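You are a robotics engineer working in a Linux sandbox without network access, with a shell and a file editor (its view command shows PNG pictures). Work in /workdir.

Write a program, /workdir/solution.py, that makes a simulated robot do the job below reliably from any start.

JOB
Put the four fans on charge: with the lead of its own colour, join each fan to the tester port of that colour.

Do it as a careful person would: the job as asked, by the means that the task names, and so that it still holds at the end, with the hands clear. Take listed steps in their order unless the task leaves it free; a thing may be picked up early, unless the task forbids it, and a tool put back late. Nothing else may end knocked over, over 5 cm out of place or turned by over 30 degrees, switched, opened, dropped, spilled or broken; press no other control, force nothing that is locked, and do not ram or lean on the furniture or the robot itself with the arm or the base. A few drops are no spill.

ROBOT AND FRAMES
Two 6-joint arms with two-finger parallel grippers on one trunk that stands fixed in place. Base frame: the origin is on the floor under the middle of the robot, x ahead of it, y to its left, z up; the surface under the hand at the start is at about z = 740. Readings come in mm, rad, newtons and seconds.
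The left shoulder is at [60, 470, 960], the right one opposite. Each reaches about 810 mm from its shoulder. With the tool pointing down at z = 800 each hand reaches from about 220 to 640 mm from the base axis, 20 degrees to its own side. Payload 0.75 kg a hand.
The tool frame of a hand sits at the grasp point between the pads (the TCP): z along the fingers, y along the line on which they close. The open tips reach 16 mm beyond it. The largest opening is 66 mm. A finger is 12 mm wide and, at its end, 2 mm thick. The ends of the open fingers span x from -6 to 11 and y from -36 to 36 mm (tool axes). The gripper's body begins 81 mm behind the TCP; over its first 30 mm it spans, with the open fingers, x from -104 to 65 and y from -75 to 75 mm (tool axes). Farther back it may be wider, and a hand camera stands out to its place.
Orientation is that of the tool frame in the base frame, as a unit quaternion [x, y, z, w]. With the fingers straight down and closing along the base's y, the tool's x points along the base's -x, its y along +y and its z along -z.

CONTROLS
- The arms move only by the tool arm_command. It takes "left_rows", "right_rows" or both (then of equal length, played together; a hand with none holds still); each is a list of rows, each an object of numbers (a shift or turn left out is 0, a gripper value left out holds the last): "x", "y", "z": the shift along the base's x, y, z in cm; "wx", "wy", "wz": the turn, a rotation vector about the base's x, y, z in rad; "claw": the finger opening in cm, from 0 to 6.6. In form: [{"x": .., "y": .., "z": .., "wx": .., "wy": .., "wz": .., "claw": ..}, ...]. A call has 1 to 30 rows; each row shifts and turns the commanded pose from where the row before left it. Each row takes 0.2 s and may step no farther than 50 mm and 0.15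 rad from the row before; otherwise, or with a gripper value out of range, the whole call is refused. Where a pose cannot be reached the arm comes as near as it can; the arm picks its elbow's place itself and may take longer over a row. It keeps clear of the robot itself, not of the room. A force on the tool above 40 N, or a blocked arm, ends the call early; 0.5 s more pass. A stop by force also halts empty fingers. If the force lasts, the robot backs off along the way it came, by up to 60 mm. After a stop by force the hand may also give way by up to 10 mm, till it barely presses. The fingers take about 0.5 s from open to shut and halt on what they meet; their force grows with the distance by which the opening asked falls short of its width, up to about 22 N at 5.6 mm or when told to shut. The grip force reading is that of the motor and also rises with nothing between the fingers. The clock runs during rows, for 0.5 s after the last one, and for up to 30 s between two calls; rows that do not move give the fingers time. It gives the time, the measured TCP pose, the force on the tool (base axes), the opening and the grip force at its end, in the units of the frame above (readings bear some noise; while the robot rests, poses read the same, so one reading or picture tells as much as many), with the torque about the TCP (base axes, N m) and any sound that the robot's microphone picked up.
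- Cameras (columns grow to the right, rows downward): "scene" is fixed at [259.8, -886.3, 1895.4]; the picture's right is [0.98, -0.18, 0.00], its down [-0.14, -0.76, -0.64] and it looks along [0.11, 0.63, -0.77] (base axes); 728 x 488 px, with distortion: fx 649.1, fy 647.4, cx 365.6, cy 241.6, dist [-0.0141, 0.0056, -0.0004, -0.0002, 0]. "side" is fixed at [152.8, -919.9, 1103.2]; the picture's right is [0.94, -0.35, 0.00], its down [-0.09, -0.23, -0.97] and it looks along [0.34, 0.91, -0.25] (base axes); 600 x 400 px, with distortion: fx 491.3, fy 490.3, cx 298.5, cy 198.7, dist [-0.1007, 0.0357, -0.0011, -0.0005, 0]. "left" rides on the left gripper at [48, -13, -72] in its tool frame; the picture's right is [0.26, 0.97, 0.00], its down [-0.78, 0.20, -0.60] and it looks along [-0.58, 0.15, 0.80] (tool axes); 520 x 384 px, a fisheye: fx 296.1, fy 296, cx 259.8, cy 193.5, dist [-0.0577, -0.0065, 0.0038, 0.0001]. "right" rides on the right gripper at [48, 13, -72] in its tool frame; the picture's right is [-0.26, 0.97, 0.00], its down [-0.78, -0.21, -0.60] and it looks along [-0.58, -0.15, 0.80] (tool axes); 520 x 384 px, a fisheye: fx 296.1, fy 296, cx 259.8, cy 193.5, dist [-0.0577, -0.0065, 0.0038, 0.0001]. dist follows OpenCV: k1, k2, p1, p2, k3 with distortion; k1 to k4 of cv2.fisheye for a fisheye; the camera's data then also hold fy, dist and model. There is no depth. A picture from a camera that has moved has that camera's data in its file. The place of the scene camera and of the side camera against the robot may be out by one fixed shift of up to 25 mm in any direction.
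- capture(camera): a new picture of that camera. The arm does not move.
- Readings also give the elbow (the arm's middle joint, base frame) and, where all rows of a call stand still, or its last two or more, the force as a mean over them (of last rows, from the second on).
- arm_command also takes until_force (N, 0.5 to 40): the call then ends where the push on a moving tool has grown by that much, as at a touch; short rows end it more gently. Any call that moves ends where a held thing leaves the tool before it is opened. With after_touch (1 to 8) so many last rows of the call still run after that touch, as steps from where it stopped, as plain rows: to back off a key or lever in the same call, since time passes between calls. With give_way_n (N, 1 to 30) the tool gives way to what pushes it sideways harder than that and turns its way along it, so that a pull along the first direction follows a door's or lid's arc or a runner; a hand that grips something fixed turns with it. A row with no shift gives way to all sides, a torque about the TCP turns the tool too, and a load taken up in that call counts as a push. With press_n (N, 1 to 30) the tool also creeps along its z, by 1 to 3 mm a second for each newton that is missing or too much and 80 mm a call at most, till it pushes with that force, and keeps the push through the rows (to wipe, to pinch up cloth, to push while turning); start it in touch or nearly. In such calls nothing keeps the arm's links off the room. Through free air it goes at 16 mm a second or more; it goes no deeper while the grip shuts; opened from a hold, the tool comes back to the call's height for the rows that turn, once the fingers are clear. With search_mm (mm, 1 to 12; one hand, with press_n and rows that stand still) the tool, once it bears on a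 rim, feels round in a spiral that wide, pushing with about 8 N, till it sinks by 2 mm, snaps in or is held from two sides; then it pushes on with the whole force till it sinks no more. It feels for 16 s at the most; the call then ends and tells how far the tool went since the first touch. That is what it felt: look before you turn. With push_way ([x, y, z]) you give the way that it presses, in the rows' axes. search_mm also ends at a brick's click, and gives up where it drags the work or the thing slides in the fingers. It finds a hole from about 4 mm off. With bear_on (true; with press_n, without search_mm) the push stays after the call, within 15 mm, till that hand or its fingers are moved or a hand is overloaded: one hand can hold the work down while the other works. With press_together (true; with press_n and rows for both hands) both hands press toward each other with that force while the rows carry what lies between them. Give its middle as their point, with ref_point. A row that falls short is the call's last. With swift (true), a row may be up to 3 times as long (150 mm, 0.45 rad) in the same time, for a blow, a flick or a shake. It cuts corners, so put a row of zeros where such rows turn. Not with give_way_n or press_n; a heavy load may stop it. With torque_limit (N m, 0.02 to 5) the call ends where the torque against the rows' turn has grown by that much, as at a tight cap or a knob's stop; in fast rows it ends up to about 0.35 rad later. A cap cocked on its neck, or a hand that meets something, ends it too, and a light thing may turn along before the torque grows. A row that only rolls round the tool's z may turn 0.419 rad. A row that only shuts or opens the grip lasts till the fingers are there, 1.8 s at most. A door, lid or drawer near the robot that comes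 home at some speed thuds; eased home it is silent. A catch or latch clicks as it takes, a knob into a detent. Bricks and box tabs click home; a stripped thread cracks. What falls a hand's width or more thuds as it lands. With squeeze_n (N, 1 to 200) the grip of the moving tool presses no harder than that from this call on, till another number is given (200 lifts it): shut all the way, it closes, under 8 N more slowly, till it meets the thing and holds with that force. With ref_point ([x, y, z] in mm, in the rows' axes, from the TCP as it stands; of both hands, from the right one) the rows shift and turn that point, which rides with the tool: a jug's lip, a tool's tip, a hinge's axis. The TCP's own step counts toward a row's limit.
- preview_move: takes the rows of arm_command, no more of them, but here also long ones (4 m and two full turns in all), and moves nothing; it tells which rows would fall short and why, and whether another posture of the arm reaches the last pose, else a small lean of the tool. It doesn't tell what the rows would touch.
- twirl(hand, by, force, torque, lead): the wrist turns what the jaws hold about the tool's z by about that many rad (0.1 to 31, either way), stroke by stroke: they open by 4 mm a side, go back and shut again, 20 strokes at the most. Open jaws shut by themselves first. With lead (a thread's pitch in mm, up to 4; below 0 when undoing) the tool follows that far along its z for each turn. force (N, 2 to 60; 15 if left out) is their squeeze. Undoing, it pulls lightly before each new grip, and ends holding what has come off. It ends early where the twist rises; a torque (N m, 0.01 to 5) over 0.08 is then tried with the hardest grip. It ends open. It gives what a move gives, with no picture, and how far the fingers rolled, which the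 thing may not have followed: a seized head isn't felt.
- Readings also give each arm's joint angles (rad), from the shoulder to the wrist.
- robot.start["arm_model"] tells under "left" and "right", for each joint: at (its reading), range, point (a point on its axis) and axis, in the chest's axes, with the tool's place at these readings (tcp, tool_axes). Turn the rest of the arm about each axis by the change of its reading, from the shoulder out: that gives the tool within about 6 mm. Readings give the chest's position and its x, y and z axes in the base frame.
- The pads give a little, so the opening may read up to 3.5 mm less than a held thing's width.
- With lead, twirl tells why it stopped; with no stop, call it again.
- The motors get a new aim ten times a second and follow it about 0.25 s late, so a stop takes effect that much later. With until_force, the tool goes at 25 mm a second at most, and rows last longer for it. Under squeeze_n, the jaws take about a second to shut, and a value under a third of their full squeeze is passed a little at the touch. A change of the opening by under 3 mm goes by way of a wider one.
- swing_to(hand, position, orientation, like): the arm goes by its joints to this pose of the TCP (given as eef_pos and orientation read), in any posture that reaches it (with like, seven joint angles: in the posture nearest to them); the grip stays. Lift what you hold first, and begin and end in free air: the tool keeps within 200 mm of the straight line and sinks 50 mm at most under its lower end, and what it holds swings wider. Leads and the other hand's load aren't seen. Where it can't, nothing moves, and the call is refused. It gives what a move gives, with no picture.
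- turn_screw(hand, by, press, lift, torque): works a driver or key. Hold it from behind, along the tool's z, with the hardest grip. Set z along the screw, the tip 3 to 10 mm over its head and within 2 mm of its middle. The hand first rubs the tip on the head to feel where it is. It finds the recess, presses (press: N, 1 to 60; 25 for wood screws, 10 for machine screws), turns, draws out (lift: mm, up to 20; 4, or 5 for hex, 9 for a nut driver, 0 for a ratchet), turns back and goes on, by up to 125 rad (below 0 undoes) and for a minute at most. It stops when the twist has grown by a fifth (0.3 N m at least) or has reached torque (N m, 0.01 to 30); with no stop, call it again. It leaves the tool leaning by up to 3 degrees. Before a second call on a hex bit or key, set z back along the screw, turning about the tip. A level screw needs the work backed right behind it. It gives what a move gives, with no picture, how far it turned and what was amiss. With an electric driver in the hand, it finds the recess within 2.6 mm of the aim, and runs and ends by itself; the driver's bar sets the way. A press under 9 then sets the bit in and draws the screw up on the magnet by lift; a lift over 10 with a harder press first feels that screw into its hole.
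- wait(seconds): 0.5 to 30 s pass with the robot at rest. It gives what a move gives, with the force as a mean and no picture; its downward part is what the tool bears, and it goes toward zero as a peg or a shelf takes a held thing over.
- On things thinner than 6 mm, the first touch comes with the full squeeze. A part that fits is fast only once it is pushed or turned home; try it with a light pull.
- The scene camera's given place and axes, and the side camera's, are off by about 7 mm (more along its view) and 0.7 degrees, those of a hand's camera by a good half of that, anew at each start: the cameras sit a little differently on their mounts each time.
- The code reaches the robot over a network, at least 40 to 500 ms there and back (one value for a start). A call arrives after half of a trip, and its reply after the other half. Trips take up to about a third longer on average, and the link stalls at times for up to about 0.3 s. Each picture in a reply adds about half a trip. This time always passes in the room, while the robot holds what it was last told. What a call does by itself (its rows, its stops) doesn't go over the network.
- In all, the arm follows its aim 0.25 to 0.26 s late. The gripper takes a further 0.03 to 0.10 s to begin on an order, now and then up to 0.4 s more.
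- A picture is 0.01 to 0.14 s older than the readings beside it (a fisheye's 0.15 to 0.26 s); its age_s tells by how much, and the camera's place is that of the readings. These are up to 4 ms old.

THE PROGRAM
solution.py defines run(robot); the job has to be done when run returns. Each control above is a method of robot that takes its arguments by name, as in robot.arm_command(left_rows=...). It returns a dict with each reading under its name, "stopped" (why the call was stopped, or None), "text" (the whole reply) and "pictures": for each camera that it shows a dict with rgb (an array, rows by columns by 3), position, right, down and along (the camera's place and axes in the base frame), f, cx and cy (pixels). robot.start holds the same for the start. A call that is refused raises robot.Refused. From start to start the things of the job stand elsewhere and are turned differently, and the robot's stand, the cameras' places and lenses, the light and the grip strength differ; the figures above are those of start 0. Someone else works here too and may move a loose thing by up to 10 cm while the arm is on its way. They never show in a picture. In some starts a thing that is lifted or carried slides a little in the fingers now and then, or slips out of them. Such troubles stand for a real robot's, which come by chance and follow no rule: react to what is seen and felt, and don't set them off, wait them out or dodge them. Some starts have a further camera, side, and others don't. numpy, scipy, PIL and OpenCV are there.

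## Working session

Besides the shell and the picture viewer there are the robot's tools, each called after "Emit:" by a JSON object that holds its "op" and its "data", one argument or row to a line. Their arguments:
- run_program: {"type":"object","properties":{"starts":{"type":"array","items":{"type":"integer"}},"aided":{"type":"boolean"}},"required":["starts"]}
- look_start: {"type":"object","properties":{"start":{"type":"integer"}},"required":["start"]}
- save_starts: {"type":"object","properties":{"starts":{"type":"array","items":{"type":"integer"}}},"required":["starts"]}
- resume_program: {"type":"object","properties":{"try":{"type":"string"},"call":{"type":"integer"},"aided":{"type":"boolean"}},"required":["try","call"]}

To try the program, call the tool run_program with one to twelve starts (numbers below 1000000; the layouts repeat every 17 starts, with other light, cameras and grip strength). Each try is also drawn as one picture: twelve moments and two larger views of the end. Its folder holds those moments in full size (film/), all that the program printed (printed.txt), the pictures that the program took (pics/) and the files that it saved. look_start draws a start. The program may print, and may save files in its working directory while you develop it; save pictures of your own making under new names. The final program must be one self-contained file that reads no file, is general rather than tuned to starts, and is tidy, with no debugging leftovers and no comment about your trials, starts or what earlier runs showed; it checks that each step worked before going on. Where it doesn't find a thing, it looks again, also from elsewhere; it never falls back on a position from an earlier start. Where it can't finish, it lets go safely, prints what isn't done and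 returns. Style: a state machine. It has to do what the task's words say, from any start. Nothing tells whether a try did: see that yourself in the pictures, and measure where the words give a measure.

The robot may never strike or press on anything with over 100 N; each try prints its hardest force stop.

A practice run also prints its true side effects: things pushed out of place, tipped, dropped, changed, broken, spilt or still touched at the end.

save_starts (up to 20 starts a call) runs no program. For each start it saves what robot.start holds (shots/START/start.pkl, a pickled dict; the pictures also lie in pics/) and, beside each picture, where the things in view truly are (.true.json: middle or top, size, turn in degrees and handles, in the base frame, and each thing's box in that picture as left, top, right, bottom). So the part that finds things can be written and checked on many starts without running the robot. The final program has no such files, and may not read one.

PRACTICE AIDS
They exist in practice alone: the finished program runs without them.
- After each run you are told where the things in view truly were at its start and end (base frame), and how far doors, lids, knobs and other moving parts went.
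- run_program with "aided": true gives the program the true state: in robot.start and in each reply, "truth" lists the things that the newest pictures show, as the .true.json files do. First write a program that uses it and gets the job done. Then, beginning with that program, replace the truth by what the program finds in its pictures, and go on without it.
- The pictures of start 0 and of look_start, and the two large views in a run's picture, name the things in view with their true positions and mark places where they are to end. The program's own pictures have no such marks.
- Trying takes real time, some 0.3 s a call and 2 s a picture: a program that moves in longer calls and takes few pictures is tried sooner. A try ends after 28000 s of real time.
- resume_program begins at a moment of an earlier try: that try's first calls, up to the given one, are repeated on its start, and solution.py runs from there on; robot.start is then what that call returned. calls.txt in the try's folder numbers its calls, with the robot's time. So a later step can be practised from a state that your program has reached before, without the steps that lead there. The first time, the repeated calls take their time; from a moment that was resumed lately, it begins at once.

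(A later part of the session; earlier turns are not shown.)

```bash
cd /workdir && wc -l src/*.py && cat src/a_base.py src/b_view.py src/c_models.py
```

```text
  127 src/a_base.py
  182 src/b_view.py
  187 src/c_models.py
  306 src/d_arm.py
  162 src/e_plan.py
  281 src/f_find.py
  134 src/g_skills.py
  260 src/h_hands.py
  212 src/i_job.py
 1851 total
"""Join each of four fans to the tester port of its colour with the lead of that colour.

All places are in the bench frame: the origin lies on the table under the middle of the tester's
front, x points into the tester, y to the left and z up. Units are mm and rad. Each arm finds this
frame with its own camera and learns from it how far its readings are off.
"""
from collections import Counter, namedtuple
from copy import copy
from itertools import product

import cv2
import numpy as np
from scipy.ndimage import gaussian_filter1d
from scipy.optimize import least_squares
from scipy.sparse.csgraph import dijkstra
from scipy.spatial.transform import Rotation

TABLE_Z = 740.0
HUES = {"green": 139, "purple": 260, "blue": 218, "yellow": 47}
LEAD_SATURATIONS = {"green": 0.55, "purple": 0.5, "blue": 0.7, "yellow": 0.76}
CHROMA = {"green": (-0.6, 1.0, -0.4), "purple": (0.1, -1.0, 0.9),
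          "blue": (-0.9, -0.1, 1.0), "yellow": (0.65, 0.35, -1.0)}
LIGHT = (1 / 3, 1 / 3, 1 / 3)
DARK = (-1 / 3, -1 / 3, -1 / 3)
X, Y, Z = np.eye(3)

# The tester, its ports, and the fans in their holders.
TESTER_DEPTH, TESTER_HALF, TESTER_TOP = 120.0, 220.0, 55.1
PORT_YS, PORT_Z, PORT_RIM = (125.0, 42.0, -42.0, -125.0), 30.7, (7.31, 3.47)
PLATE_HALF, PLATE_ZS = 19.09, (15.12, 47.18)
LABEL_XS = (12.36, 31.15)
FAN_YS = (159.0, 53.0, -53.0, -159.0)
HOLDER_XS, HOLDER_HALF, HOLDER_TOP = (59.83, 103.44), 27.44, 93.0
HANDLE_XS, HANDLE_HALF, HANDLE_ROUND = (65.5, 97.4), 21.61, 3.0
SOCKET_Z, SOCKET_HOLE = 130.7, (4.79, 1.72)
LAMP_Y, LAMP_Z, LAMP_RADIUS = 13.66, 126.84, 1.86
HEAD_XS, HEAD_Z, HEAD_RADIUS = (65.3, 109.0), 213.5, 47.84
KNOB_XS, KNOB_RADIUS = (109.0, 122.0), 15.0
TAB_XS, TAB_END, TAB_TOP = (49.0, 71.0), 241.0, 6.0

# The plate that the arms stand on (base frame).
STAND_EDGE, STAND_TOP = 195.0, 835.0

# A plug's frame sits in the middle of its coloured body, with x toward the metal shell.
PlugShape = namedtuple("PlugShape", "length width height shell")
PLUGS = {"wide": PlugShape(28.0, 16.0, 9.0, 9.0), "narrow": PlugShape(28.0, 13.0, 8.2, 5.0)}
Plug = namedtuple("Plug", "colour kind pose score distance", defaults=(1.0, 0.0))
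OTHER_END = {"wide": "narrow", "narrow": "wide"}
PLUG_ROUND, SLEEVE_LENGTH = 1.2, 11.0
LEAD_LENGTH = 460.0  # From the middle of one plug to the middle of the other.
GLANCING = 0.13  # A glossy face seen at a flatter angle than this mirrors what lies behind it.

# The corner of the fingertips that lies lowest when the hand leans forward (tool frame).
TIP = np.array([8.45, 0.0, 16.0])


# ---------------------------------------------------------------- geometry

def unit(v):
    v = np.asarray(v, float)
    return v / np.maximum(np.linalg.norm(v, axis=-1, keepdims=True), 1e-12)


def turn(rotvec):
    return cv2.Rodrigues(np.asarray(rotvec, float))[0]


def frame(rotation=np.eye(3), place=(0, 0, 0)):
    pose = np.eye(4)
    pose[:3, :3], pose[:3, 3] = rotation, place
    return pose


def inverse(pose):
    return frame(pose[:3, :3].T, -pose[:3, :3].T @ pose[:3, 3])


def carry(pose, points):
    return np.asarray(points, float) @ pose[:3, :3].T + pose[:3, 3]


def nudged(pose, step):
    """The pose shifted by step[:3] and turned about its own origin by step[3:], in outer axes."""
    return frame(turn(step[3:]) @ pose[:3, :3], pose[:3, 3] + step[:3])


def shifted(pose, offset):
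    return frame(pose[:3, :3], pose[:3, 3] + offset)


def step_to(goal, pose):
    """The step that nudged() needs to take the pose to the goal."""
    rotvec = Rotation.from_matrix(goal[:3, :3] @ pose[:3, :3].T).as_rotvec()
    return np.r_[goal[:3, 3] - pose[:3, 3], rotvec]


def wrap(angle):
    return (angle + np.pi) % (2 * np.pi) - np.pi


def gap_between(first, second):
    return np.linalg.norm(first[:3, 3] - second[:3, 3])


def heading(yaw):
    return np.array([np.cos(yaw), np.sin(yaw), 0.0])


def yaw_of(pose):
    return np.arctan2(pose[1, 0], pose[0, 0])


def footprint(pose):
    """The level frame on the table under a pose."""
    return frame(turn(yaw_of(pose) * Z), pose[:3, 3] * (1, 1, 0))


def hand_pose(tip, yaw=0.0, lean=0.0, roll=0.0):
    """The tool pose with the fingertips at a place, leaning from the vertical toward a heading and to its left."""
    rotation = turn(yaw * Z) @ turn(roll * X) @ turn(-lean * Y) @ np.diag([-1.0, 1.0, -1.0])
    return frame(rotation, np.asarray(tip, float) - rotation @ TIP)


def box_corners(xs, ys, zs):
    return np.array([(x, y, z) for x in xs for y in ys for z in zs], float)


# ---------------------------------------------------------------- pictures

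def white_of(rgb):
    """The colour that the grey table and walls have in this picture."""
    pixels = rgb[::4, ::4].reshape(-1, 3).astype(float)
    pixels = pixels[(pixels.mean(1) > np.percentile(pixels.mean(1), 55)) & (pixels.max(1) < 253)]
    white = np.median(pixels, 0)
    grey = pixels[np.ptp(pixels / white, axis=1) < 0.1 * (pixels / white).mean(1)]
    if len(grey) < 50:
        return white
    return np.median(grey / grey.mean(1, keepdims=True), 0) * np.median(grey.mean(1))


class View:
    """A hand camera's picture, scaled so that the table is white, with its fisheye lens."""

    def __init__(self, picture, white):
        self.image = (picture["rgb"] / white).astype(np.float32)
        u, _, v = np.linalg.svd(np.array([picture[k] for k in ("right", "down", "along")]).T)
        self.read_pose = frame(u @ v, picture["position"])
        self.pose = self.read_pose
        self.focal = np.array([picture["f"], picture.get("fy", picture["f"])])
        self.centre = np.array([picture["cx"], picture["cy"]])
        self.dist = np.asarray(picture["dist"], float)
        self.hsv = cv2.cvtColor(cv2.GaussianBlur(self.image, (0, 0), 0.6), cv2.COLOR_RGB2HSV)
        rows, columns = np.indices(self.image.shape[:2])
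        self.usable = (np.hypot(columns - self.centre[0], rows - self.centre[1]) < 280).astype(np.uint8)
        self.usable[:3], self.usable[-3:], self.usable[:, :3], self.usable[:, -3:] = 0, 0, 0, 0

    def _stretch(self, angle):
        k, a = self.dist, angle * angle
        return 1 + a * (k[0] + a * (k[1] + a * (k[2] + a * k[3])))

    def project(self, points, camera=None):
        camera = self.pose if camera is None else camera
        local = (np.asarray(points, float) - camera[:3, 3]) @ camera[:3, :3]
        radius = np.maximum(np.hypot(local[..., 0], local[..., 1]), 1e-9)
        angle = np.minimum(np.arctan2(radius, local[..., 2]), 1.5)
        return local[..., :2] * (angle * self._stretch(angle) / radius)[..., None] * self.focal + self.centre

    def rays(self, pixels):
        flat = (np.asarray(pixels, float) - self.centre) / self.focal
        radius = np.maximum(np.linalg.norm(flat, axis=-1, keepdims=True), 1e-9)
        angle = radius
        for _ in range(10):
            angle = radius / self._stretch(angle)
        return np.concatenate([flat * np.sin(angle) / radius, np.cos(angle)], -1) @ self.pose[:3, :3].T

    def on_plane(self, pixels, axis, level):
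        rays = self.rays(pixels)
        return self.pose[:3, 3] + rays * ((level - self.pose[axis, 3]) / rays[..., axis])[..., None]

    def colour_mask(self, colour, saturation=0.3):
        hue, sat, value = np.moveaxis(self.hsv, -1, 0)
        return ((np.abs(hue - HUES[colour]) < 18) & (sat > saturation) & (sat * value > 0.05)).astype(np.uint8)

    def lead_mask(self, colour, share=0.55):
        return self.colour_mask(colour, share * LEAD_SATURATIONS[colour])

    def share(self, mask, part):
        """How much of what shows of a part of the picture a mask covers; a half if nothing of it shows."""
        part = part & self.usable
        return (np.count_nonzero(part & mask) + 1) / (np.count_nonzero(part) + 2)

    def without(self, mask):
        """The same picture with a part of it put out of use."""
        view = copy(self)
        view.usable = self.usable & (1 - mask)
        return view

    def past_other_leads(self, colour):
        return self.without(grown(np.max([self.lead_mask(other) for other in HUES if other != colour], 0), 2))

    def hull_mask(self, solids, camera=None, margin=0):
        """Where convex solids, each given by points on its outline, lie in the picture."""
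        camera = self.pose if camera is None else camera
        mask = np.zeros(self.image.shape[:2], np.uint8)
        for points in solids:
            if ((points - camera[:3, 3]) @ camera[:3, 2]).max() > 0:
                hull = cv2.convexHull(np.round(self.project(points, camera) * 16).astype(np.int32))
                cv2.fillConvexPoly(mask, hull, 1, shift=4)
        return grown(mask, margin)


def disc(radius):
    return cv2.getStructuringElement(cv2.MORPH_ELLIPSE, (2 * radius + 1, 2 * radius + 1))


def grown(mask, radius):
    return cv2.dilate(mask, disc(radius)) if radius else mask


def sample(image, pixels, smooth=True):
    pixels = np.asarray(pixels, np.float32)
    grid = pixels if pixels.ndim == 3 else pixels[None]
    values = cv2.remap(image, grid[..., 0], grid[..., 1], cv2.INTER_LINEAR if smooth else cv2.INTER_NEAREST)
    return values if pixels.ndim == 3 else values[0]


class Edges:
    """Points on a model's edges. Across each, going outward, a weighted sum of colours drops."""

    def __init__(self):
        self.items = []

    def line(self, start, end, outward, colour, count, radius=0.0, group=""):
        start, end = np.asarray(start, float), np.asarray(end, float)
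        for share in (np.arange(count) + 0.5) / count:
            self.items.append((start + share * (end - start), unit(end - start), outward, colour, radius, group))

    def rectangle(self, middle, half_width, half_height, colour, counts, corner, sign=1, group=""):
        for side in (1, -1):
            mid, half = middle + side * half_height * Z, (half_width - corner) * Y
            self.line(mid - half, mid + half, sign * side * Z, colour, counts[0], group=group)
            mid, half = middle + side * half_width * Y, (half_height - corner) * Z
            self.line(mid - half, mid + half, sign * side * Y, colour, counts[1], group=group)

    def done(self):
        columns = list(zip(*self.items))
        self.point, self.along, self.outward, self.colour, self.radius = (np.array(c, float) for c in columns[:5])
        self.group = np.array(columns[5])
        return self

    def outline(self, view, camera):
        """The pixels of the points and the outward normals there."""
        across = unit(np.cross(self.along, self.point - camera[:3, 3]))
        across *= np.sign((across * self.outward).sum(1))[:, None]
        points = self.point + across * self.radius[:, None]
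        pixels, ahead, beside = view.project([points, points + 0.1 * self.along, points + 0.1 * across], camera)
        normals = unit(ahead - pixels)[:, ::-1] * (1, -1)
        return pixels, normals * np.sign(((beside - pixels) * normals).sum(1))[:, None]


def find_drops(image, pixels, normals, colours, reach, mask=None):
    """How far along each normal the sharpest drop lies, and how steep it is.

    With a mask, any change of colour counts as a drop, but only where the normal leaves the mask.
    """
    steps = np.arange(-reach - 3, reach + 3.01, 0.5)
    lines = pixels[:, None] + steps[:, None] * normals[:, None]
    sideways = normals[:, None, ::-1] * (1, -1)
    slopes = -2 * gaussian_filter1d(sum(sample(image, lines + k * sideways) for k in (-1, 0, 1)) / 3, 1.4, 1, order=1)
    if mask is None:
        slope, leaving = np.einsum("nsc,nc->ns", slopes, colours), 1
    else:
        inside = sample(mask.astype(np.float32), lines)
        slope, leaving = np.linalg.norm(slopes, axis=-1), np.maximum(inside[:, 1:-11] - inside[:, 10:-2], 0)
    inner = slope[:, 6:-6]
    peaks = (inner >= slope[:, 5:-7]) & (inner >= slope[:, 7:-5])
    strength = np.where(peaks, inner * leaving, 0)
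    best = (strength * np.exp(-0.5 * (steps[6:-6] / (1.2 * reach)) ** 2)).argmax(1)
    rows = np.arange(len(pixels))
    before, at, after = (slope[rows, best + k] for k in (5, 6, 7))
    return steps[best + 6] + 0.25 * (before - after) / np.minimum(before - 2 * at + after, -1e-6), strength[rows, best]


Fit = namedtuple("Fit", "step information pull seen matched")


def fit_edges(view, edges, place_camera, covariance, reaches, start=None, mask=None):
    """Fit the parameters of place_camera, which have this covariance about 0, to the picture's edges."""
    prior = np.linalg.inv(covariance)
    step = np.zeros(len(prior)) if start is None else np.array(start, float)
    probes = np.diag(0.01 / np.sqrt(np.diag(prior)))
    for reach in reaches:
        pixels, normals = edges.outline(view, place_camera(step))
        offsets, steepness = find_drops(view.image, pixels, normals, edges.colour, reach, mask)
        seen = sample(view.usable, pixels, smooth=False) > 0
        found = seen & (steepness > 0.022)
        jacobian = np.array([((edges.outline(view, place_camera(step + p))[0] - pixels) * normals).sum(1) / p.sum()
                             for p in probes]).T
        change = np.zeros(len(step))
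        for scale in (0.6 * reach, 0.35 * reach, 0.2 * reach, 0.2 * reach):
            errors = offsets - jacobian @ change
            weights = found / (1 + (errors / (2 * scale)) ** 2) ** 2 / 0.45 ** 2
            information = jacobian.T @ (jacobian * weights[:, None])
            pull = jacobian.T @ (weights * (offsets + jacobian @ step))
            change = np.linalg.solve(information + prior, pull) - step
        step = step + change
    return Fit(step, information, pull, seen, found & (np.abs(offsets - jacobian @ change) < 0.8))


# ---------------------------------------------------------------- models of the things

def finger_edges(opening):
    edges = Edges()
    for side in (1, -1):
        front, back, heel, outer, root = np.array([
            (8.45, 0.08, 16.0), (-1.25, -0.12, 15.6), (-11.7, 2.71, -14.0), (8.45, 1.58, 16.0), (14.55, 14.13, -14.0),
        ]) * (1, side, 1) + side * opening / 2 * Y
        edges.line(0.9 * front + 0.1 * back, 0.1 * front + 0.9 * back, Z - side * Y, DARK, 6)
        edges.line(0.9 * back + 0.1 * heel, heel, -X - side * Y, DARK, 12)
        edges.line(0.9 * outer + 0.1 * root, 0.2 * outer + 0.8 * root, X + side * Y + Z, DARK, 12)
    return edges.done()


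def finger_solids(opening):
    tip = [(8.45, 0, 16), (8.45, 1.5, 16), (-1.25, -0.2, 15.6), (-1.25, 1.5, 15.6)]
    middle = [(14.6, 2.7, -14), (14.6, 14.1, -14), (-11.7, 2.6, -14), (-11.7, 14.1, -14)]
    knuckle = [(18, 4.5, -32), (18, 27, -32), (-18, 4.3, -32), (-18, 27, -32)]
    root = [(20, 5, -40), (20, 42, -40), (20, 5, -65), (20, 42, -65), (-28, 6, -60), (-28, 42, -60)]
    return [np.array(part) * (1, side, 1) + side * opening / 2 * Y
            for side in (1, -1) for part in (tip + middle, middle + knuckle, knuckle + root)]


def ring(middle, radius, count=16):
    angles = np.arange(count) * 2 * np.pi / count
    return middle + radius * (np.cos(angles)[:, None] * Y + np.sin(angles)[:, None] * Z)


def tester_solids(xs, zs):
    """A slab as long as the tester, in short pieces since the lens bends long edges."""
    cuts = np.linspace(-TESTER_HALF, TESTER_HALF, 13)
    return [box_corners(xs, ys, zs) for ys in zip(cuts, cuts[1:])]


def fan_solids():
    solids = []
    for y in FAN_YS:
        solids.append(box_corners(HOLDER_XS, (y - HOLDER_HALF - 2, y + HOLDER_HALF + 2), (TESTER_TOP, HOLDER_TOP)))
        solids.append(box_corners(HANDLE_XS, (y - HANDLE_HALF, y + HANDLE_HALF), (HOLDER_TOP, HEAD_Z)))
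        solids.append(np.vstack([ring(np.array([x, y, HEAD_Z]), HEAD_RADIUS + 1) for x in HEAD_XS]))
    return solids


def bench_edges(eye, port_colours, fan_colours):
    """The edges of the tester and of the fans that show from this place."""
    edges = Edges()
    if eye[0] < -20:
        for y, colour in zip(PORT_YS, port_colours):
            middle = np.array([0, y, np.mean(PLATE_ZS)])
            edges.rectangle(middle, PLATE_HALF, np.ptp(PLATE_ZS) / 2, CHROMA[colour], (8, 6), 4, group="plate")
            if np.linalg.norm(middle - eye) < 190:
                edges.rectangle(np.array([0, y, PORT_Z]), *PORT_RIM, CHROMA[colour], (4, 2), 1.5, -1, "port " + colour)
    if eye[2] > TESTER_TOP + 40:
        for x, outward in zip(LABEL_XS, (-X, X)):
            edges.line((x, -80, TESTER_TOP), (x, 80, TESTER_TOP), outward, LIGHT, 14, group="label")
    for y, colour in zip(FAN_YS, fan_colours):
        if colour is None:
            continue
        wood, paint = CHROMA["yellow"], CHROMA[colour]
        if eye[2] > TESTER_TOP + 15:
            edges.line((HOLDER_XS[0], y - 25, TESTER_TOP), (HOLDER_XS[0], y + 25, TESTER_TOP), -Z, wood, 7, group="holder")
        for side in (1, -1):
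            aside = side * (eye[1] - y)
            if abs(aside - HOLDER_HALF) > 3:
                foot = np.array([HOLDER_XS[int(aside > HOLDER_HALF)], y + side * HOLDER_HALF, TESTER_TOP])
                edges.line(foot + 3 * Z, foot + 33 * Z, side * Y, wood, 5, group="holder")
            half = HANDLE_HALF - HANDLE_ROUND
            x = HANDLE_XS[1] - HANDLE_ROUND if aside > half else HANDLE_XS[0] + HANDLE_ROUND
            edges.line((x, y + side * half, 102), (x, y + side * half, 145), side * Y, paint, 6, HANDLE_ROUND, "handle")
        socket = np.array([HANDLE_XS[0], y, SOCKET_Z])
        if np.linalg.norm(socket - eye) < 190:
            edges.rectangle(socket, *SOCKET_HOLE, LIGHT, (4, 1), 1.0, -1, "socket " + colour)
        middle = np.array([HEAD_XS[0], y, HEAD_Z])
        for point in ring(middle, HEAD_RADIUS, 20):
            outward = unit(point - middle)
            if (point - eye) @ outward > 0:
                along = 0.1 * np.cross(X, outward)
                edges.line(point - along, point + along, outward, paint, 1, group="head")
    return edges.done()


def plug_edges(shape, colour, eye, count=7):
    """The outline of a plug's body from this place in the plug's frame, but for where the sleeve covers it."""
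    edges, axes = Edges(), np.eye(3)
    half = np.array(shape[:3]) / 2 - PLUG_ROUND
    facing = half + GLANCING * np.linalg.norm(eye)
    for run in range(3):
        a, b = (run + 1) % 3, (run + 2) % 3
        for sign_a, sign_b in ((1, 1), (1, -1), (-1, 1), (-1, -1)):
            if (sign_a * eye[a] > facing[a]) != (sign_b * eye[b] > facing[b]):
                outward = sign_a * axes[a] + sign_b * axes[b]
                end = 0.92 * half[run] * axes[run]
                edges.line(half * outward - end, half * outward + end, outward, CHROMA[colour],
                           max(2, round(count * half[run] / 8)), PLUG_ROUND, "xyz"[run])
    return edges.done()


def plug_body(shape):
    half = np.array(shape[:3]) / 2 - 0.3
    return box_corners(*zip(-half, half))


def plug_sleeve(shape, length=SLEEVE_LENGTH):
    back = -shape.length / 2
    return np.vstack([ring(back * X, 3.2, 8), ring((back - length) * X, 2.2, 8)])


def plug_solids(plug, tail=SLEEVE_LENGTH):
    """A plug's body, and its sleeve with the start of the cable, where the plug is."""
    shape = PLUGS[plug.kind]
    return [carry(plug.pose, solid) for solid in (plug_body(shape), plug_sleeve(shape, tail))]


def nose_of(plug):
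    shape = PLUGS[plug.kind]
    return carry(plug.pose, (shape.length / 2 + shape.shell) * X)


def depth_of(shape, rotation):
    """How far a plug's lowest corner lies under its middle."""
    return np.abs(rotation[2]) @ shape[:3] / 2


def level_of(plug):
    """The height of what a plug lies on. Up to a few thicknesses of cable, that is the table."""
    level = plug.pose[2, 3] - depth_of(PLUGS[plug.kind], plug.pose[:3, :3])
    return level if level > 14 else 0.0


def lies_flat(plug):
    return abs(plug.pose[2, 0]) < 0.25 and abs(plug.pose[2, 1]) < 0.4


def box_points(xs, ys, zs, pitch=11.0):
    """Points all over the surface of a box."""
    grid = np.stack(np.meshgrid(*[np.linspace(a, b, int(np.ceil((b - a) / pitch)) + 1) for a, b in (xs, ys, zs)]), -1)
    inner = np.zeros(grid.shape[:3], bool)
    inner[1:-1, 1:-1, 1:-1] = True
    return grid[~inner]


HAND_BODY = np.vstack([
    box_points((-22, 24), (-75, 75), (-112, -80)),                                            # rail
    box_points((-32, 28), (-28, 28), (-215, -112)),                                           # motors
    box_points((24, 66), (-24, 24), (-92, -62)),                                              # camera
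    box_points((-75, -32), (-21, 21), (-138, -118)),                                          # bracket
    carry(frame(turn(0.436 * Y), (-84, 0, -105)), box_points((-22, 22), (-21, 21), (-28, 0))),  # housing
])


def finger_points(opening):
    points = []
    for solid in finger_solids(opening):
        half = len(solid) // 2
        points += [share * solid[:half] + (1 - share) * solid[-half:] for share in np.linspace(0, 1, 5)]
    return np.vstack(points)


def seated_pose(kind, y):
    """Where a plug sits in the port or in the fan at this place."""
    face = (0, y, PORT_Z) if kind == "wide" else (HANDLE_XS[0], y, SOCKET_Z)
    return frame(place=face - PLUGS[kind].length / 2 * X)


def beyond(values, span):
    return np.maximum(span[0] - values, values - span[1])


def outside(*gaps):
    """The distance from a solid, given the gaps to it in directions at right angles; below 0 inside."""
    gaps = np.array(gaps)
    return np.sqrt(np.square(np.maximum(gaps, 0)).sum(0)) + np.minimum(gaps.max(0), 0)


def distance_to_bench(points):
    """How far each point lies outside the tester, the holders and the fans."""
    x, y, z = points.T
    aside = np.abs(y - np.array(FAN_YS)[:, None]).min(0)
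    radius = np.hypot(aside, z - HEAD_Z)
    return np.min([outside(beyond(x, (0, TESTER_DEPTH)), np.abs(y) - TESTER_HALF, z - TESTER_TOP),
                   outside(beyond(x, TAB_XS), np.abs(y) - TAB_END, z - TAB_TOP),
                   outside(beyond(x, HOLDER_XS), aside - HOLDER_HALF, z - HOLDER_TOP),
                   outside(beyond(x, HANDLE_XS), aside - HANDLE_HALF, z - HEAD_Z),
                   outside(beyond(x, HEAD_XS), radius - HEAD_RADIUS),
                   outside(beyond(x, KNOB_XS), radius - KNOB_RADIUS)], 0)
```

```bash
cd /workdir && cat src/d_arm.py
```

```text
# ---------------------------------------------------------------- the arms

class Chain:
    """Forward and inverse kinematics of one arm, in the base frame."""

    JOINTS = [0, 1, 3, 4, 5, 6]
    MASSES = np.array([0.8, 0.79, 0.32, 0.41, 0.115, 0.85])
    MARGINS = np.array([0.3, 0.02, 0.4, 0.12, 0.1, 0.1])
    LEAST_WRIST_BEND = 0.13  # Rows cannot take the wrist through its straight position.

    def __init__(self, start, side):
        model = start["arm_model"][side]
        chest = frame(np.array(start["chest axes"]).T, start["chest position"])
        self.rest = np.array(model["at"])[self.JOINTS]
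        self.limits = np.array(model["range"])[self.JOINTS] + self.MARGINS[:, None] * (1, -1)
        self.limits[4, 0] = self.LEAST_WRIST_BEND
        self.points = carry(chest, np.array(model["point"])[self.JOINTS])
        self.axes = unit(np.array(model["axis"])[self.JOINTS] @ chest[:3, :3].T)
        u, _, v = np.linalg.svd(np.array(model["tool_axes"]).T)
        self.tool = chest @ frame(u @ v, model["tcp"])

    def forward(self, angles):
        """The tool's pose, and a point on each joint's axis and its direction."""
        pose, points, axes = np.eye(4), [], []
        for point, axis, angle in zip(self.points, self.axes, angles - self.rest):
            points.append(carry(pose, point))
            axes.append(pose[:3, :3] @ axis)
            rotation = turn(axis * angle)
            pose = pose @ frame(rotation, point - rotation @ point)
        return pose @ self.tool, np.array(points), np.array(axes)

    def pose(self, angles):
        return self.forward(angles)[0]

    def jacobian(self, angles):
        pose, points, axes = self.forward(angles)
        return np.vstack([np.cross(axes, pose[:3, 3] - points).T, axes.T])

    def weight_torques(self, angles):
        pose, points, axes = self.forward(angles)
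        middles = np.vstack([0.45 * points[:5] + 0.55 * points[1:], carry(pose, (-20, 0, -90))])
        moments = [(self.MASSES[i:, None] * (middles[i:] - points[i])).sum(0) for i in range(6)]
        return (np.cross(moments, -0.00981 * Z) * axes).sum(1)

    def _fold(self, wrist):
        """The arm's heading, the upper arm's lean and the elbow's bend that put the wrist at a place."""
        upper, fore = np.linalg.norm(self.points[[2, 4]] - self.points[[1, 2]], axis=1)
        x, y, z = wrist - self.points[1]
        bend = np.arccos(np.clip((x * x + y * y + z * z - upper ** 2 - fore ** 2) / (2 * upper * fore), -1, 1))
        lean = np.arctan2(np.hypot(x, y), z) - np.arctan2(fore * np.sin(bend), upper + fore * np.cos(bend))
        return np.array([np.arctan2(y, x) * self.axes[0, 2], lean, bend])

    def solve(self, goal):
        """The joint angles for a pose. A second pass makes up for the rounding in the arm's model."""
        angles = self._closed_form(goal)
        return angles + wrap(angles - self._closed_form(self.pose(angles)))

    def _closed_form(self, goal):
        wrist = carry(goal @ inverse(self.tool), self.points[4])
        arm = self.rest[:3] + self._fold(wrist) - self._fold(self.points[4])
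        pose, _, axes = self.forward(np.r_[arm, 0, 0, 0])
        basis = np.array([axes[3], axes[4], np.cross(axes[3], axes[4])])
        m = basis @ goal[:3, :3] @ pose[:3, :3].T @ basis.T
        twist, bend = np.arctan2(m[1, 0], -m[2, 0]), np.arccos(np.clip(m[0, 0], -1, 1))
        roll = np.arctan2(m[0, 1], m[0, 2]) * np.sign(axes[3] @ axes[5])
        return np.r_[arm, twist, bend, roll]

    def allows(self, angles):
        return bool(np.all((angles > self.limits[:, 0]) & (angles < self.limits[:, 1])))


class Calibration:
    """A Kalman filter on what lies between an arm's readings and its true pose in the bench frame."""

    SPREAD = np.r_[0.012, 0.015, 0.015, 0.04, 0.04, 0.04,      # joint offsets
                   0.002, 0.003, 0.015, 0.015,                 # sag of four joints under weight
                   1.5, 1.5, 1.5, 0.004, 0.004, 0.004,         # place of the tool on the wrist
                   25, 25, 3, 0.004, 0.004, 0.03]              # place of the bench
    SLOP = np.diag(np.square([0.4, 0.4, 0.4, 0.0018, 0.0018, 0.0018]))

    def __init__(self, chain):
        self.chain = chain
        self.reset(np.array([0, 0, TABLE_Z]))

    def reset(self, bench_place):
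        self.bench = frame(place=-np.asarray(bench_place, float))
        self.state = np.zeros(len(self.SPREAD))
        self.covariance = np.diag(self.SPREAD ** 2)

    def _bending(self, angles, state):
        return state[:6] + np.r_[0, state[6:10], 0] * self.chain.weight_torques(angles)

    def _ends(self, state):
        """The base's true pose in the bench frame, and the tool's on the wrist."""
        return nudged(np.eye(4), state[16:]) @ self.bench, nudged(np.eye(4), state[10:16])

    def true_pose(self, angles, read_pose=None, state=None):
        state = self.state if state is None else state
        base, tool = self._ends(state)
        pose = self.chain.pose(angles + self._bending(angles, state))
        if read_pose is not None:
            pose = pose @ inverse(self.chain.pose(angles)) @ read_pose
        return base @ pose @ tool

    def angles_for(self, goal):
        """The joint readings at which the tool truly has this pose."""
        base, tool = self._ends(self.state)
        bent = self.chain.solve(inverse(base) @ goal @ inverse(tool))
        return bent - self._bending(bent - self.state[:6], self.state)

    def predict(self, angles, read_pose, mount):
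        """A camera's true pose and how it depends on the state."""
        pose = self.true_pose(angles, read_pose) @ mount
        columns = [step_to(self.true_pose(angles, read_pose, self.state + probe) @ mount, pose) / probe.sum()
                   for probe in np.diag(0.01 * self.SPREAD)]
        return pose, np.array(columns).T

    def update(self, jacobian, information, pull):
        blur = np.linalg.inv(np.eye(6) + information @ self.SLOP)
        self.covariance = np.linalg.inv(np.linalg.inv(self.covariance) + jacobian.T @ blur @ information @ jacobian)
        self.state = self.state + self.covariance @ jacobian.T @ blur @ pull


class Arm:
    """Moves one arm to true poses in the bench frame, making up for its soft and sticky joints."""

    FRICTION = np.array([0.003, 0.0195, 0.008, 0.0025, 0.004, 0.004])
    SAG = np.array([0.0, 0.0029, 0.0015, 0.0069, 0.0049, 0.0])
    STIFFNESS = np.array([135.0, 265.0, 250.0, 85.0, 200.0, 60.0])

    def __init__(self, robot, side):
        self.robot, self.side = robot, side
        self.sign = 1 if side == "left" else -1
        self.chain = Chain(robot.start, side)
        self.calibration = Calibration(self.chain)
        self.held = None  # The plug in the fingers, with its pose in the tool frame.
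        self.heard = set()
        self.note(robot.start)
        self.bias = np.zeros(6)
        self.command = self.chain.pose(0.28 * self.angles + 0.72 * self.resting_aim(self.angles))  # Friction bears the rest.
        self.usual_lag = np.zeros(3)
        self.slop = np.eye(4)
        picture = robot.start["pictures"].get(side) or robot.capture(camera=side)["pictures"][side]
        self.white = white_of(picture["rgb"])
        self.read_mount = inverse(self.read_pose) @ View(picture, self.white).read_pose
        self.mount = self.read_mount

    def note(self, reply):
        side = self.side
        self.reply = reply
        self.read_pose = frame(Rotation.from_quat(reply[side + "_orientation"]).as_matrix(), reply[side + "_eef_pos"])
        self.angles = self.chain.solve(self.read_pose)
        self.opening = reply[side + "_width"]
        self.force = np.array(reply[side + "_ft_force"])
        self.heard |= {sound for sound in ("snap", "pop") if sound in str(reply.get("heard"))}

    @property
    def pose(self):
        return self.calibration.true_pose(self.angles, self.read_pose) @ self.slop

    @property
    def tip(self):
        return carry(self.pose, TIP)

    @property
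    def shoulder(self):
        return carry(self.calibration.bench, self.chain.points[1])

    @property
    def aim(self):
        return self.chain.solve(self.command)

    @property
    def lag(self):
        return self.command[:3, 3] - self.read_pose[:3, 3]

    def resting_aim(self, angles):
        """The aim that holds the joints at these angles against the arm's weight."""
        return angles + self.bias - self.SAG * self.chain.weight_torques(angles)

    def angles_for(self, goal):
        return self.calibration.angles_for(goal @ inverse(self.slop))

    def posture_for(self, goal):
        """The joint angles for a pose, or None if it is out of reach."""
        angles = self.angles_for(goal)
        return angles if self.chain.allows(angles) else None

    def jacobian(self, point):
        """How a point of the tool and the tool's axes follow the joints."""
        jacobian = self.chain.jacobian(self.angles)
        jacobian[:3] += np.cross(jacobian[3:].T, self.read_pose[:3, :3] @ point).T
        return np.kron(np.eye(2), (self.pose @ inverse(self.read_pose))[:3, :3]) @ jacobian

    def rows_by(self, step, stride):
        """Rows that nudge the command by a step, in whole tenths of a mm, no farther than the stride at a time."""
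        count = int(max(1, np.ceil(np.linalg.norm(step[:3]) / stride), np.ceil(np.linalg.norm(step[3:]) / 0.13)))
        shifts = np.diff(np.round(np.linspace(np.zeros(3), step[:3], count + 1), 1), axis=0)
        self.command = nudged(self.command, np.r_[shifts.sum(0), step[3:]])
        return [dict(zip(("x", "y", "z", "wx", "wy", "wz"), map(float, np.r_[shift / 10, step[3:] / count])))
                for shift in shifts]

    def rows_to(self, aim, stride):
        return self.rows_by(step_to(self.chain.pose(aim), self.command), stride)

    def rows_along(self, shift, stride):
        return self.rows_by(np.r_[(self.read_pose @ inverse(self.pose))[:3, :3] @ shift, 0, 0, 0], stride)

    def play(self, rows, opening=None, rest=0):
        """Run the rows; tells whether the arm went all the way."""
        rows = rows + [{"x": 0.0} for _ in range(rest)]
        if opening is not None:
            rows[0]["claw"] = float(opening) / 10
        for first in range(0, len(rows), 30):
            try:
                self.note(self.robot.arm_command(**{self.side + "_rows": rows[first:first + 30]}))
                short = "out of reach" in self.reply["text"]
            except self.robot.Refused:
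                short = True
            if self.reply["stopped"]:
                self.command = self.read_pose
                return False
            if short:
                self.command = self.chain.pose(self.resting_aim(self.angles))
                return False
        return True

    def follow(self, path, opening=None, stride=40.0, rest=0, touching=False):
        """Go through sets of joint angles, all joints moving evenly, so that the wrist bends as planned."""
        rows, aim, angles = [], self.aim, self.angles
        for target in path:
            lag = self.FRICTION * np.clip((target - angles) / 0.004, -1, 1)
            end = self.resting_aim(target) + lag
            step = step_to(self.chain.pose(end), self.chain.pose(aim))
            count = int(max(1.1 * np.linalg.norm(step[:3]) / stride, np.linalg.norm(step[3:]) / 0.115,
                            np.abs(end - aim).max() / 0.13)) + 1
            rows += [{"x": 0.0}] if rows else []
            for between in np.linspace(aim, end, count + 1)[1:]:
                rows += self.rows_to(between, 48)
            aim, angles = end, target
        done = self.play(rows, opening, rest)
        if done and not touching:
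            self.learn_bias(angles, 0.4 * (np.abs(lag) >= self.FRICTION))
        return done

    def move(self, *goals, **options):
        """A short move, which is left undone if it would take a joint past its limit."""
        path = [self.angles_for(goal) for goal in goals]
        if np.abs(np.diff([self.angles] + path, axis=0)).max() > np.pi:
            return False
        return self.follow(np.clip(path, *(self.chain.limits + (-0.05, 0.02)).T), **options)

    def learn_bias(self, wanted, gain):
        miss = wanted - self.angles
        if wanted[4] > 0.25 and np.abs(miss).max() < 0.06:
            self.bias += gain * miss

    def run_up(self, goal, offset):
        """Come to the goal slowly from an offset, so that each joint has taken up its friction on the way."""
        end = self.angles_for(goal)
        start = self.angles_for(shifted(goal, offset))
        aim = self.resting_aim(end) + self.FRICTION * np.clip((end - start) / 0.006, -1, 1)
        ramp = step_to(self.chain.pose(end), self.chain.pose(start)) * (1, 1, 1, 0, 0, 0)
        rows = self.rows_by(step_to(nudged(self.chain.pose(aim), -ramp), self.command), 30) + [{"x": 0.0}]
        done = self.play(rows + self.rows_by(ramp, 3))
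        if done:
            self.learn_bias(end, 0.6)
        self.usual_lag = self.lag
        return done

    def creep(self, point, place, stride=3.0):
        """Carry on from a run-up till a point of the tool is at a place. A turn would make the wrist jump."""
        done = self.play(self.rows_along(place - carry(self.pose, point) + self.usual_lag - self.lag, stride))
        self.usual_lag = 0.55 * self.usual_lag + 0.45 * self.lag
        return done

    def push(self, point, shift, force):
        """Shift a point of the tool, and strain the joints so that it pushes with so much more force."""
        jacobian = self.jacobian(point)
        change = np.linalg.solve(jacobian, np.r_[shift, 0, 0, 0]) + jacobian[:3].T @ force / 1000 / self.STIFFNESS
        return self.play(self.rows_to(self.aim + change, 1.5))

    def settle(self, goal, sink):
        """Come straight down to a pose from just above it and a little beyond, so as to touch, and rest lightly."""
        done = self.play(self.rows_along(carry(goal, TIP) - self.tip - sink * Z, 5))
        self.relax()
        return done

    def relax(self):
        """Take the strain out of the joints, so that the hand stays put when it lets go."""
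        self.play(self.rows_to(self.resting_aim(self.angles), 4))

    def grip(self, opening, rest=2):
        return self.play([], opening, rest)

    def capture(self):
        view = View(self.robot.capture(camera=self.side)["pictures"][self.side], self.white)
        view.read_tool = view.read_pose @ inverse(self.read_mount)
        view.pose = self.calibration.true_pose(self.angles, view.read_tool) @ self.slop @ self.mount
        return view

    def look(self):
        view = self.capture()
        return view.without(view.hull_mask(finger_solids(self.opening), self.mount, margin=3))
```

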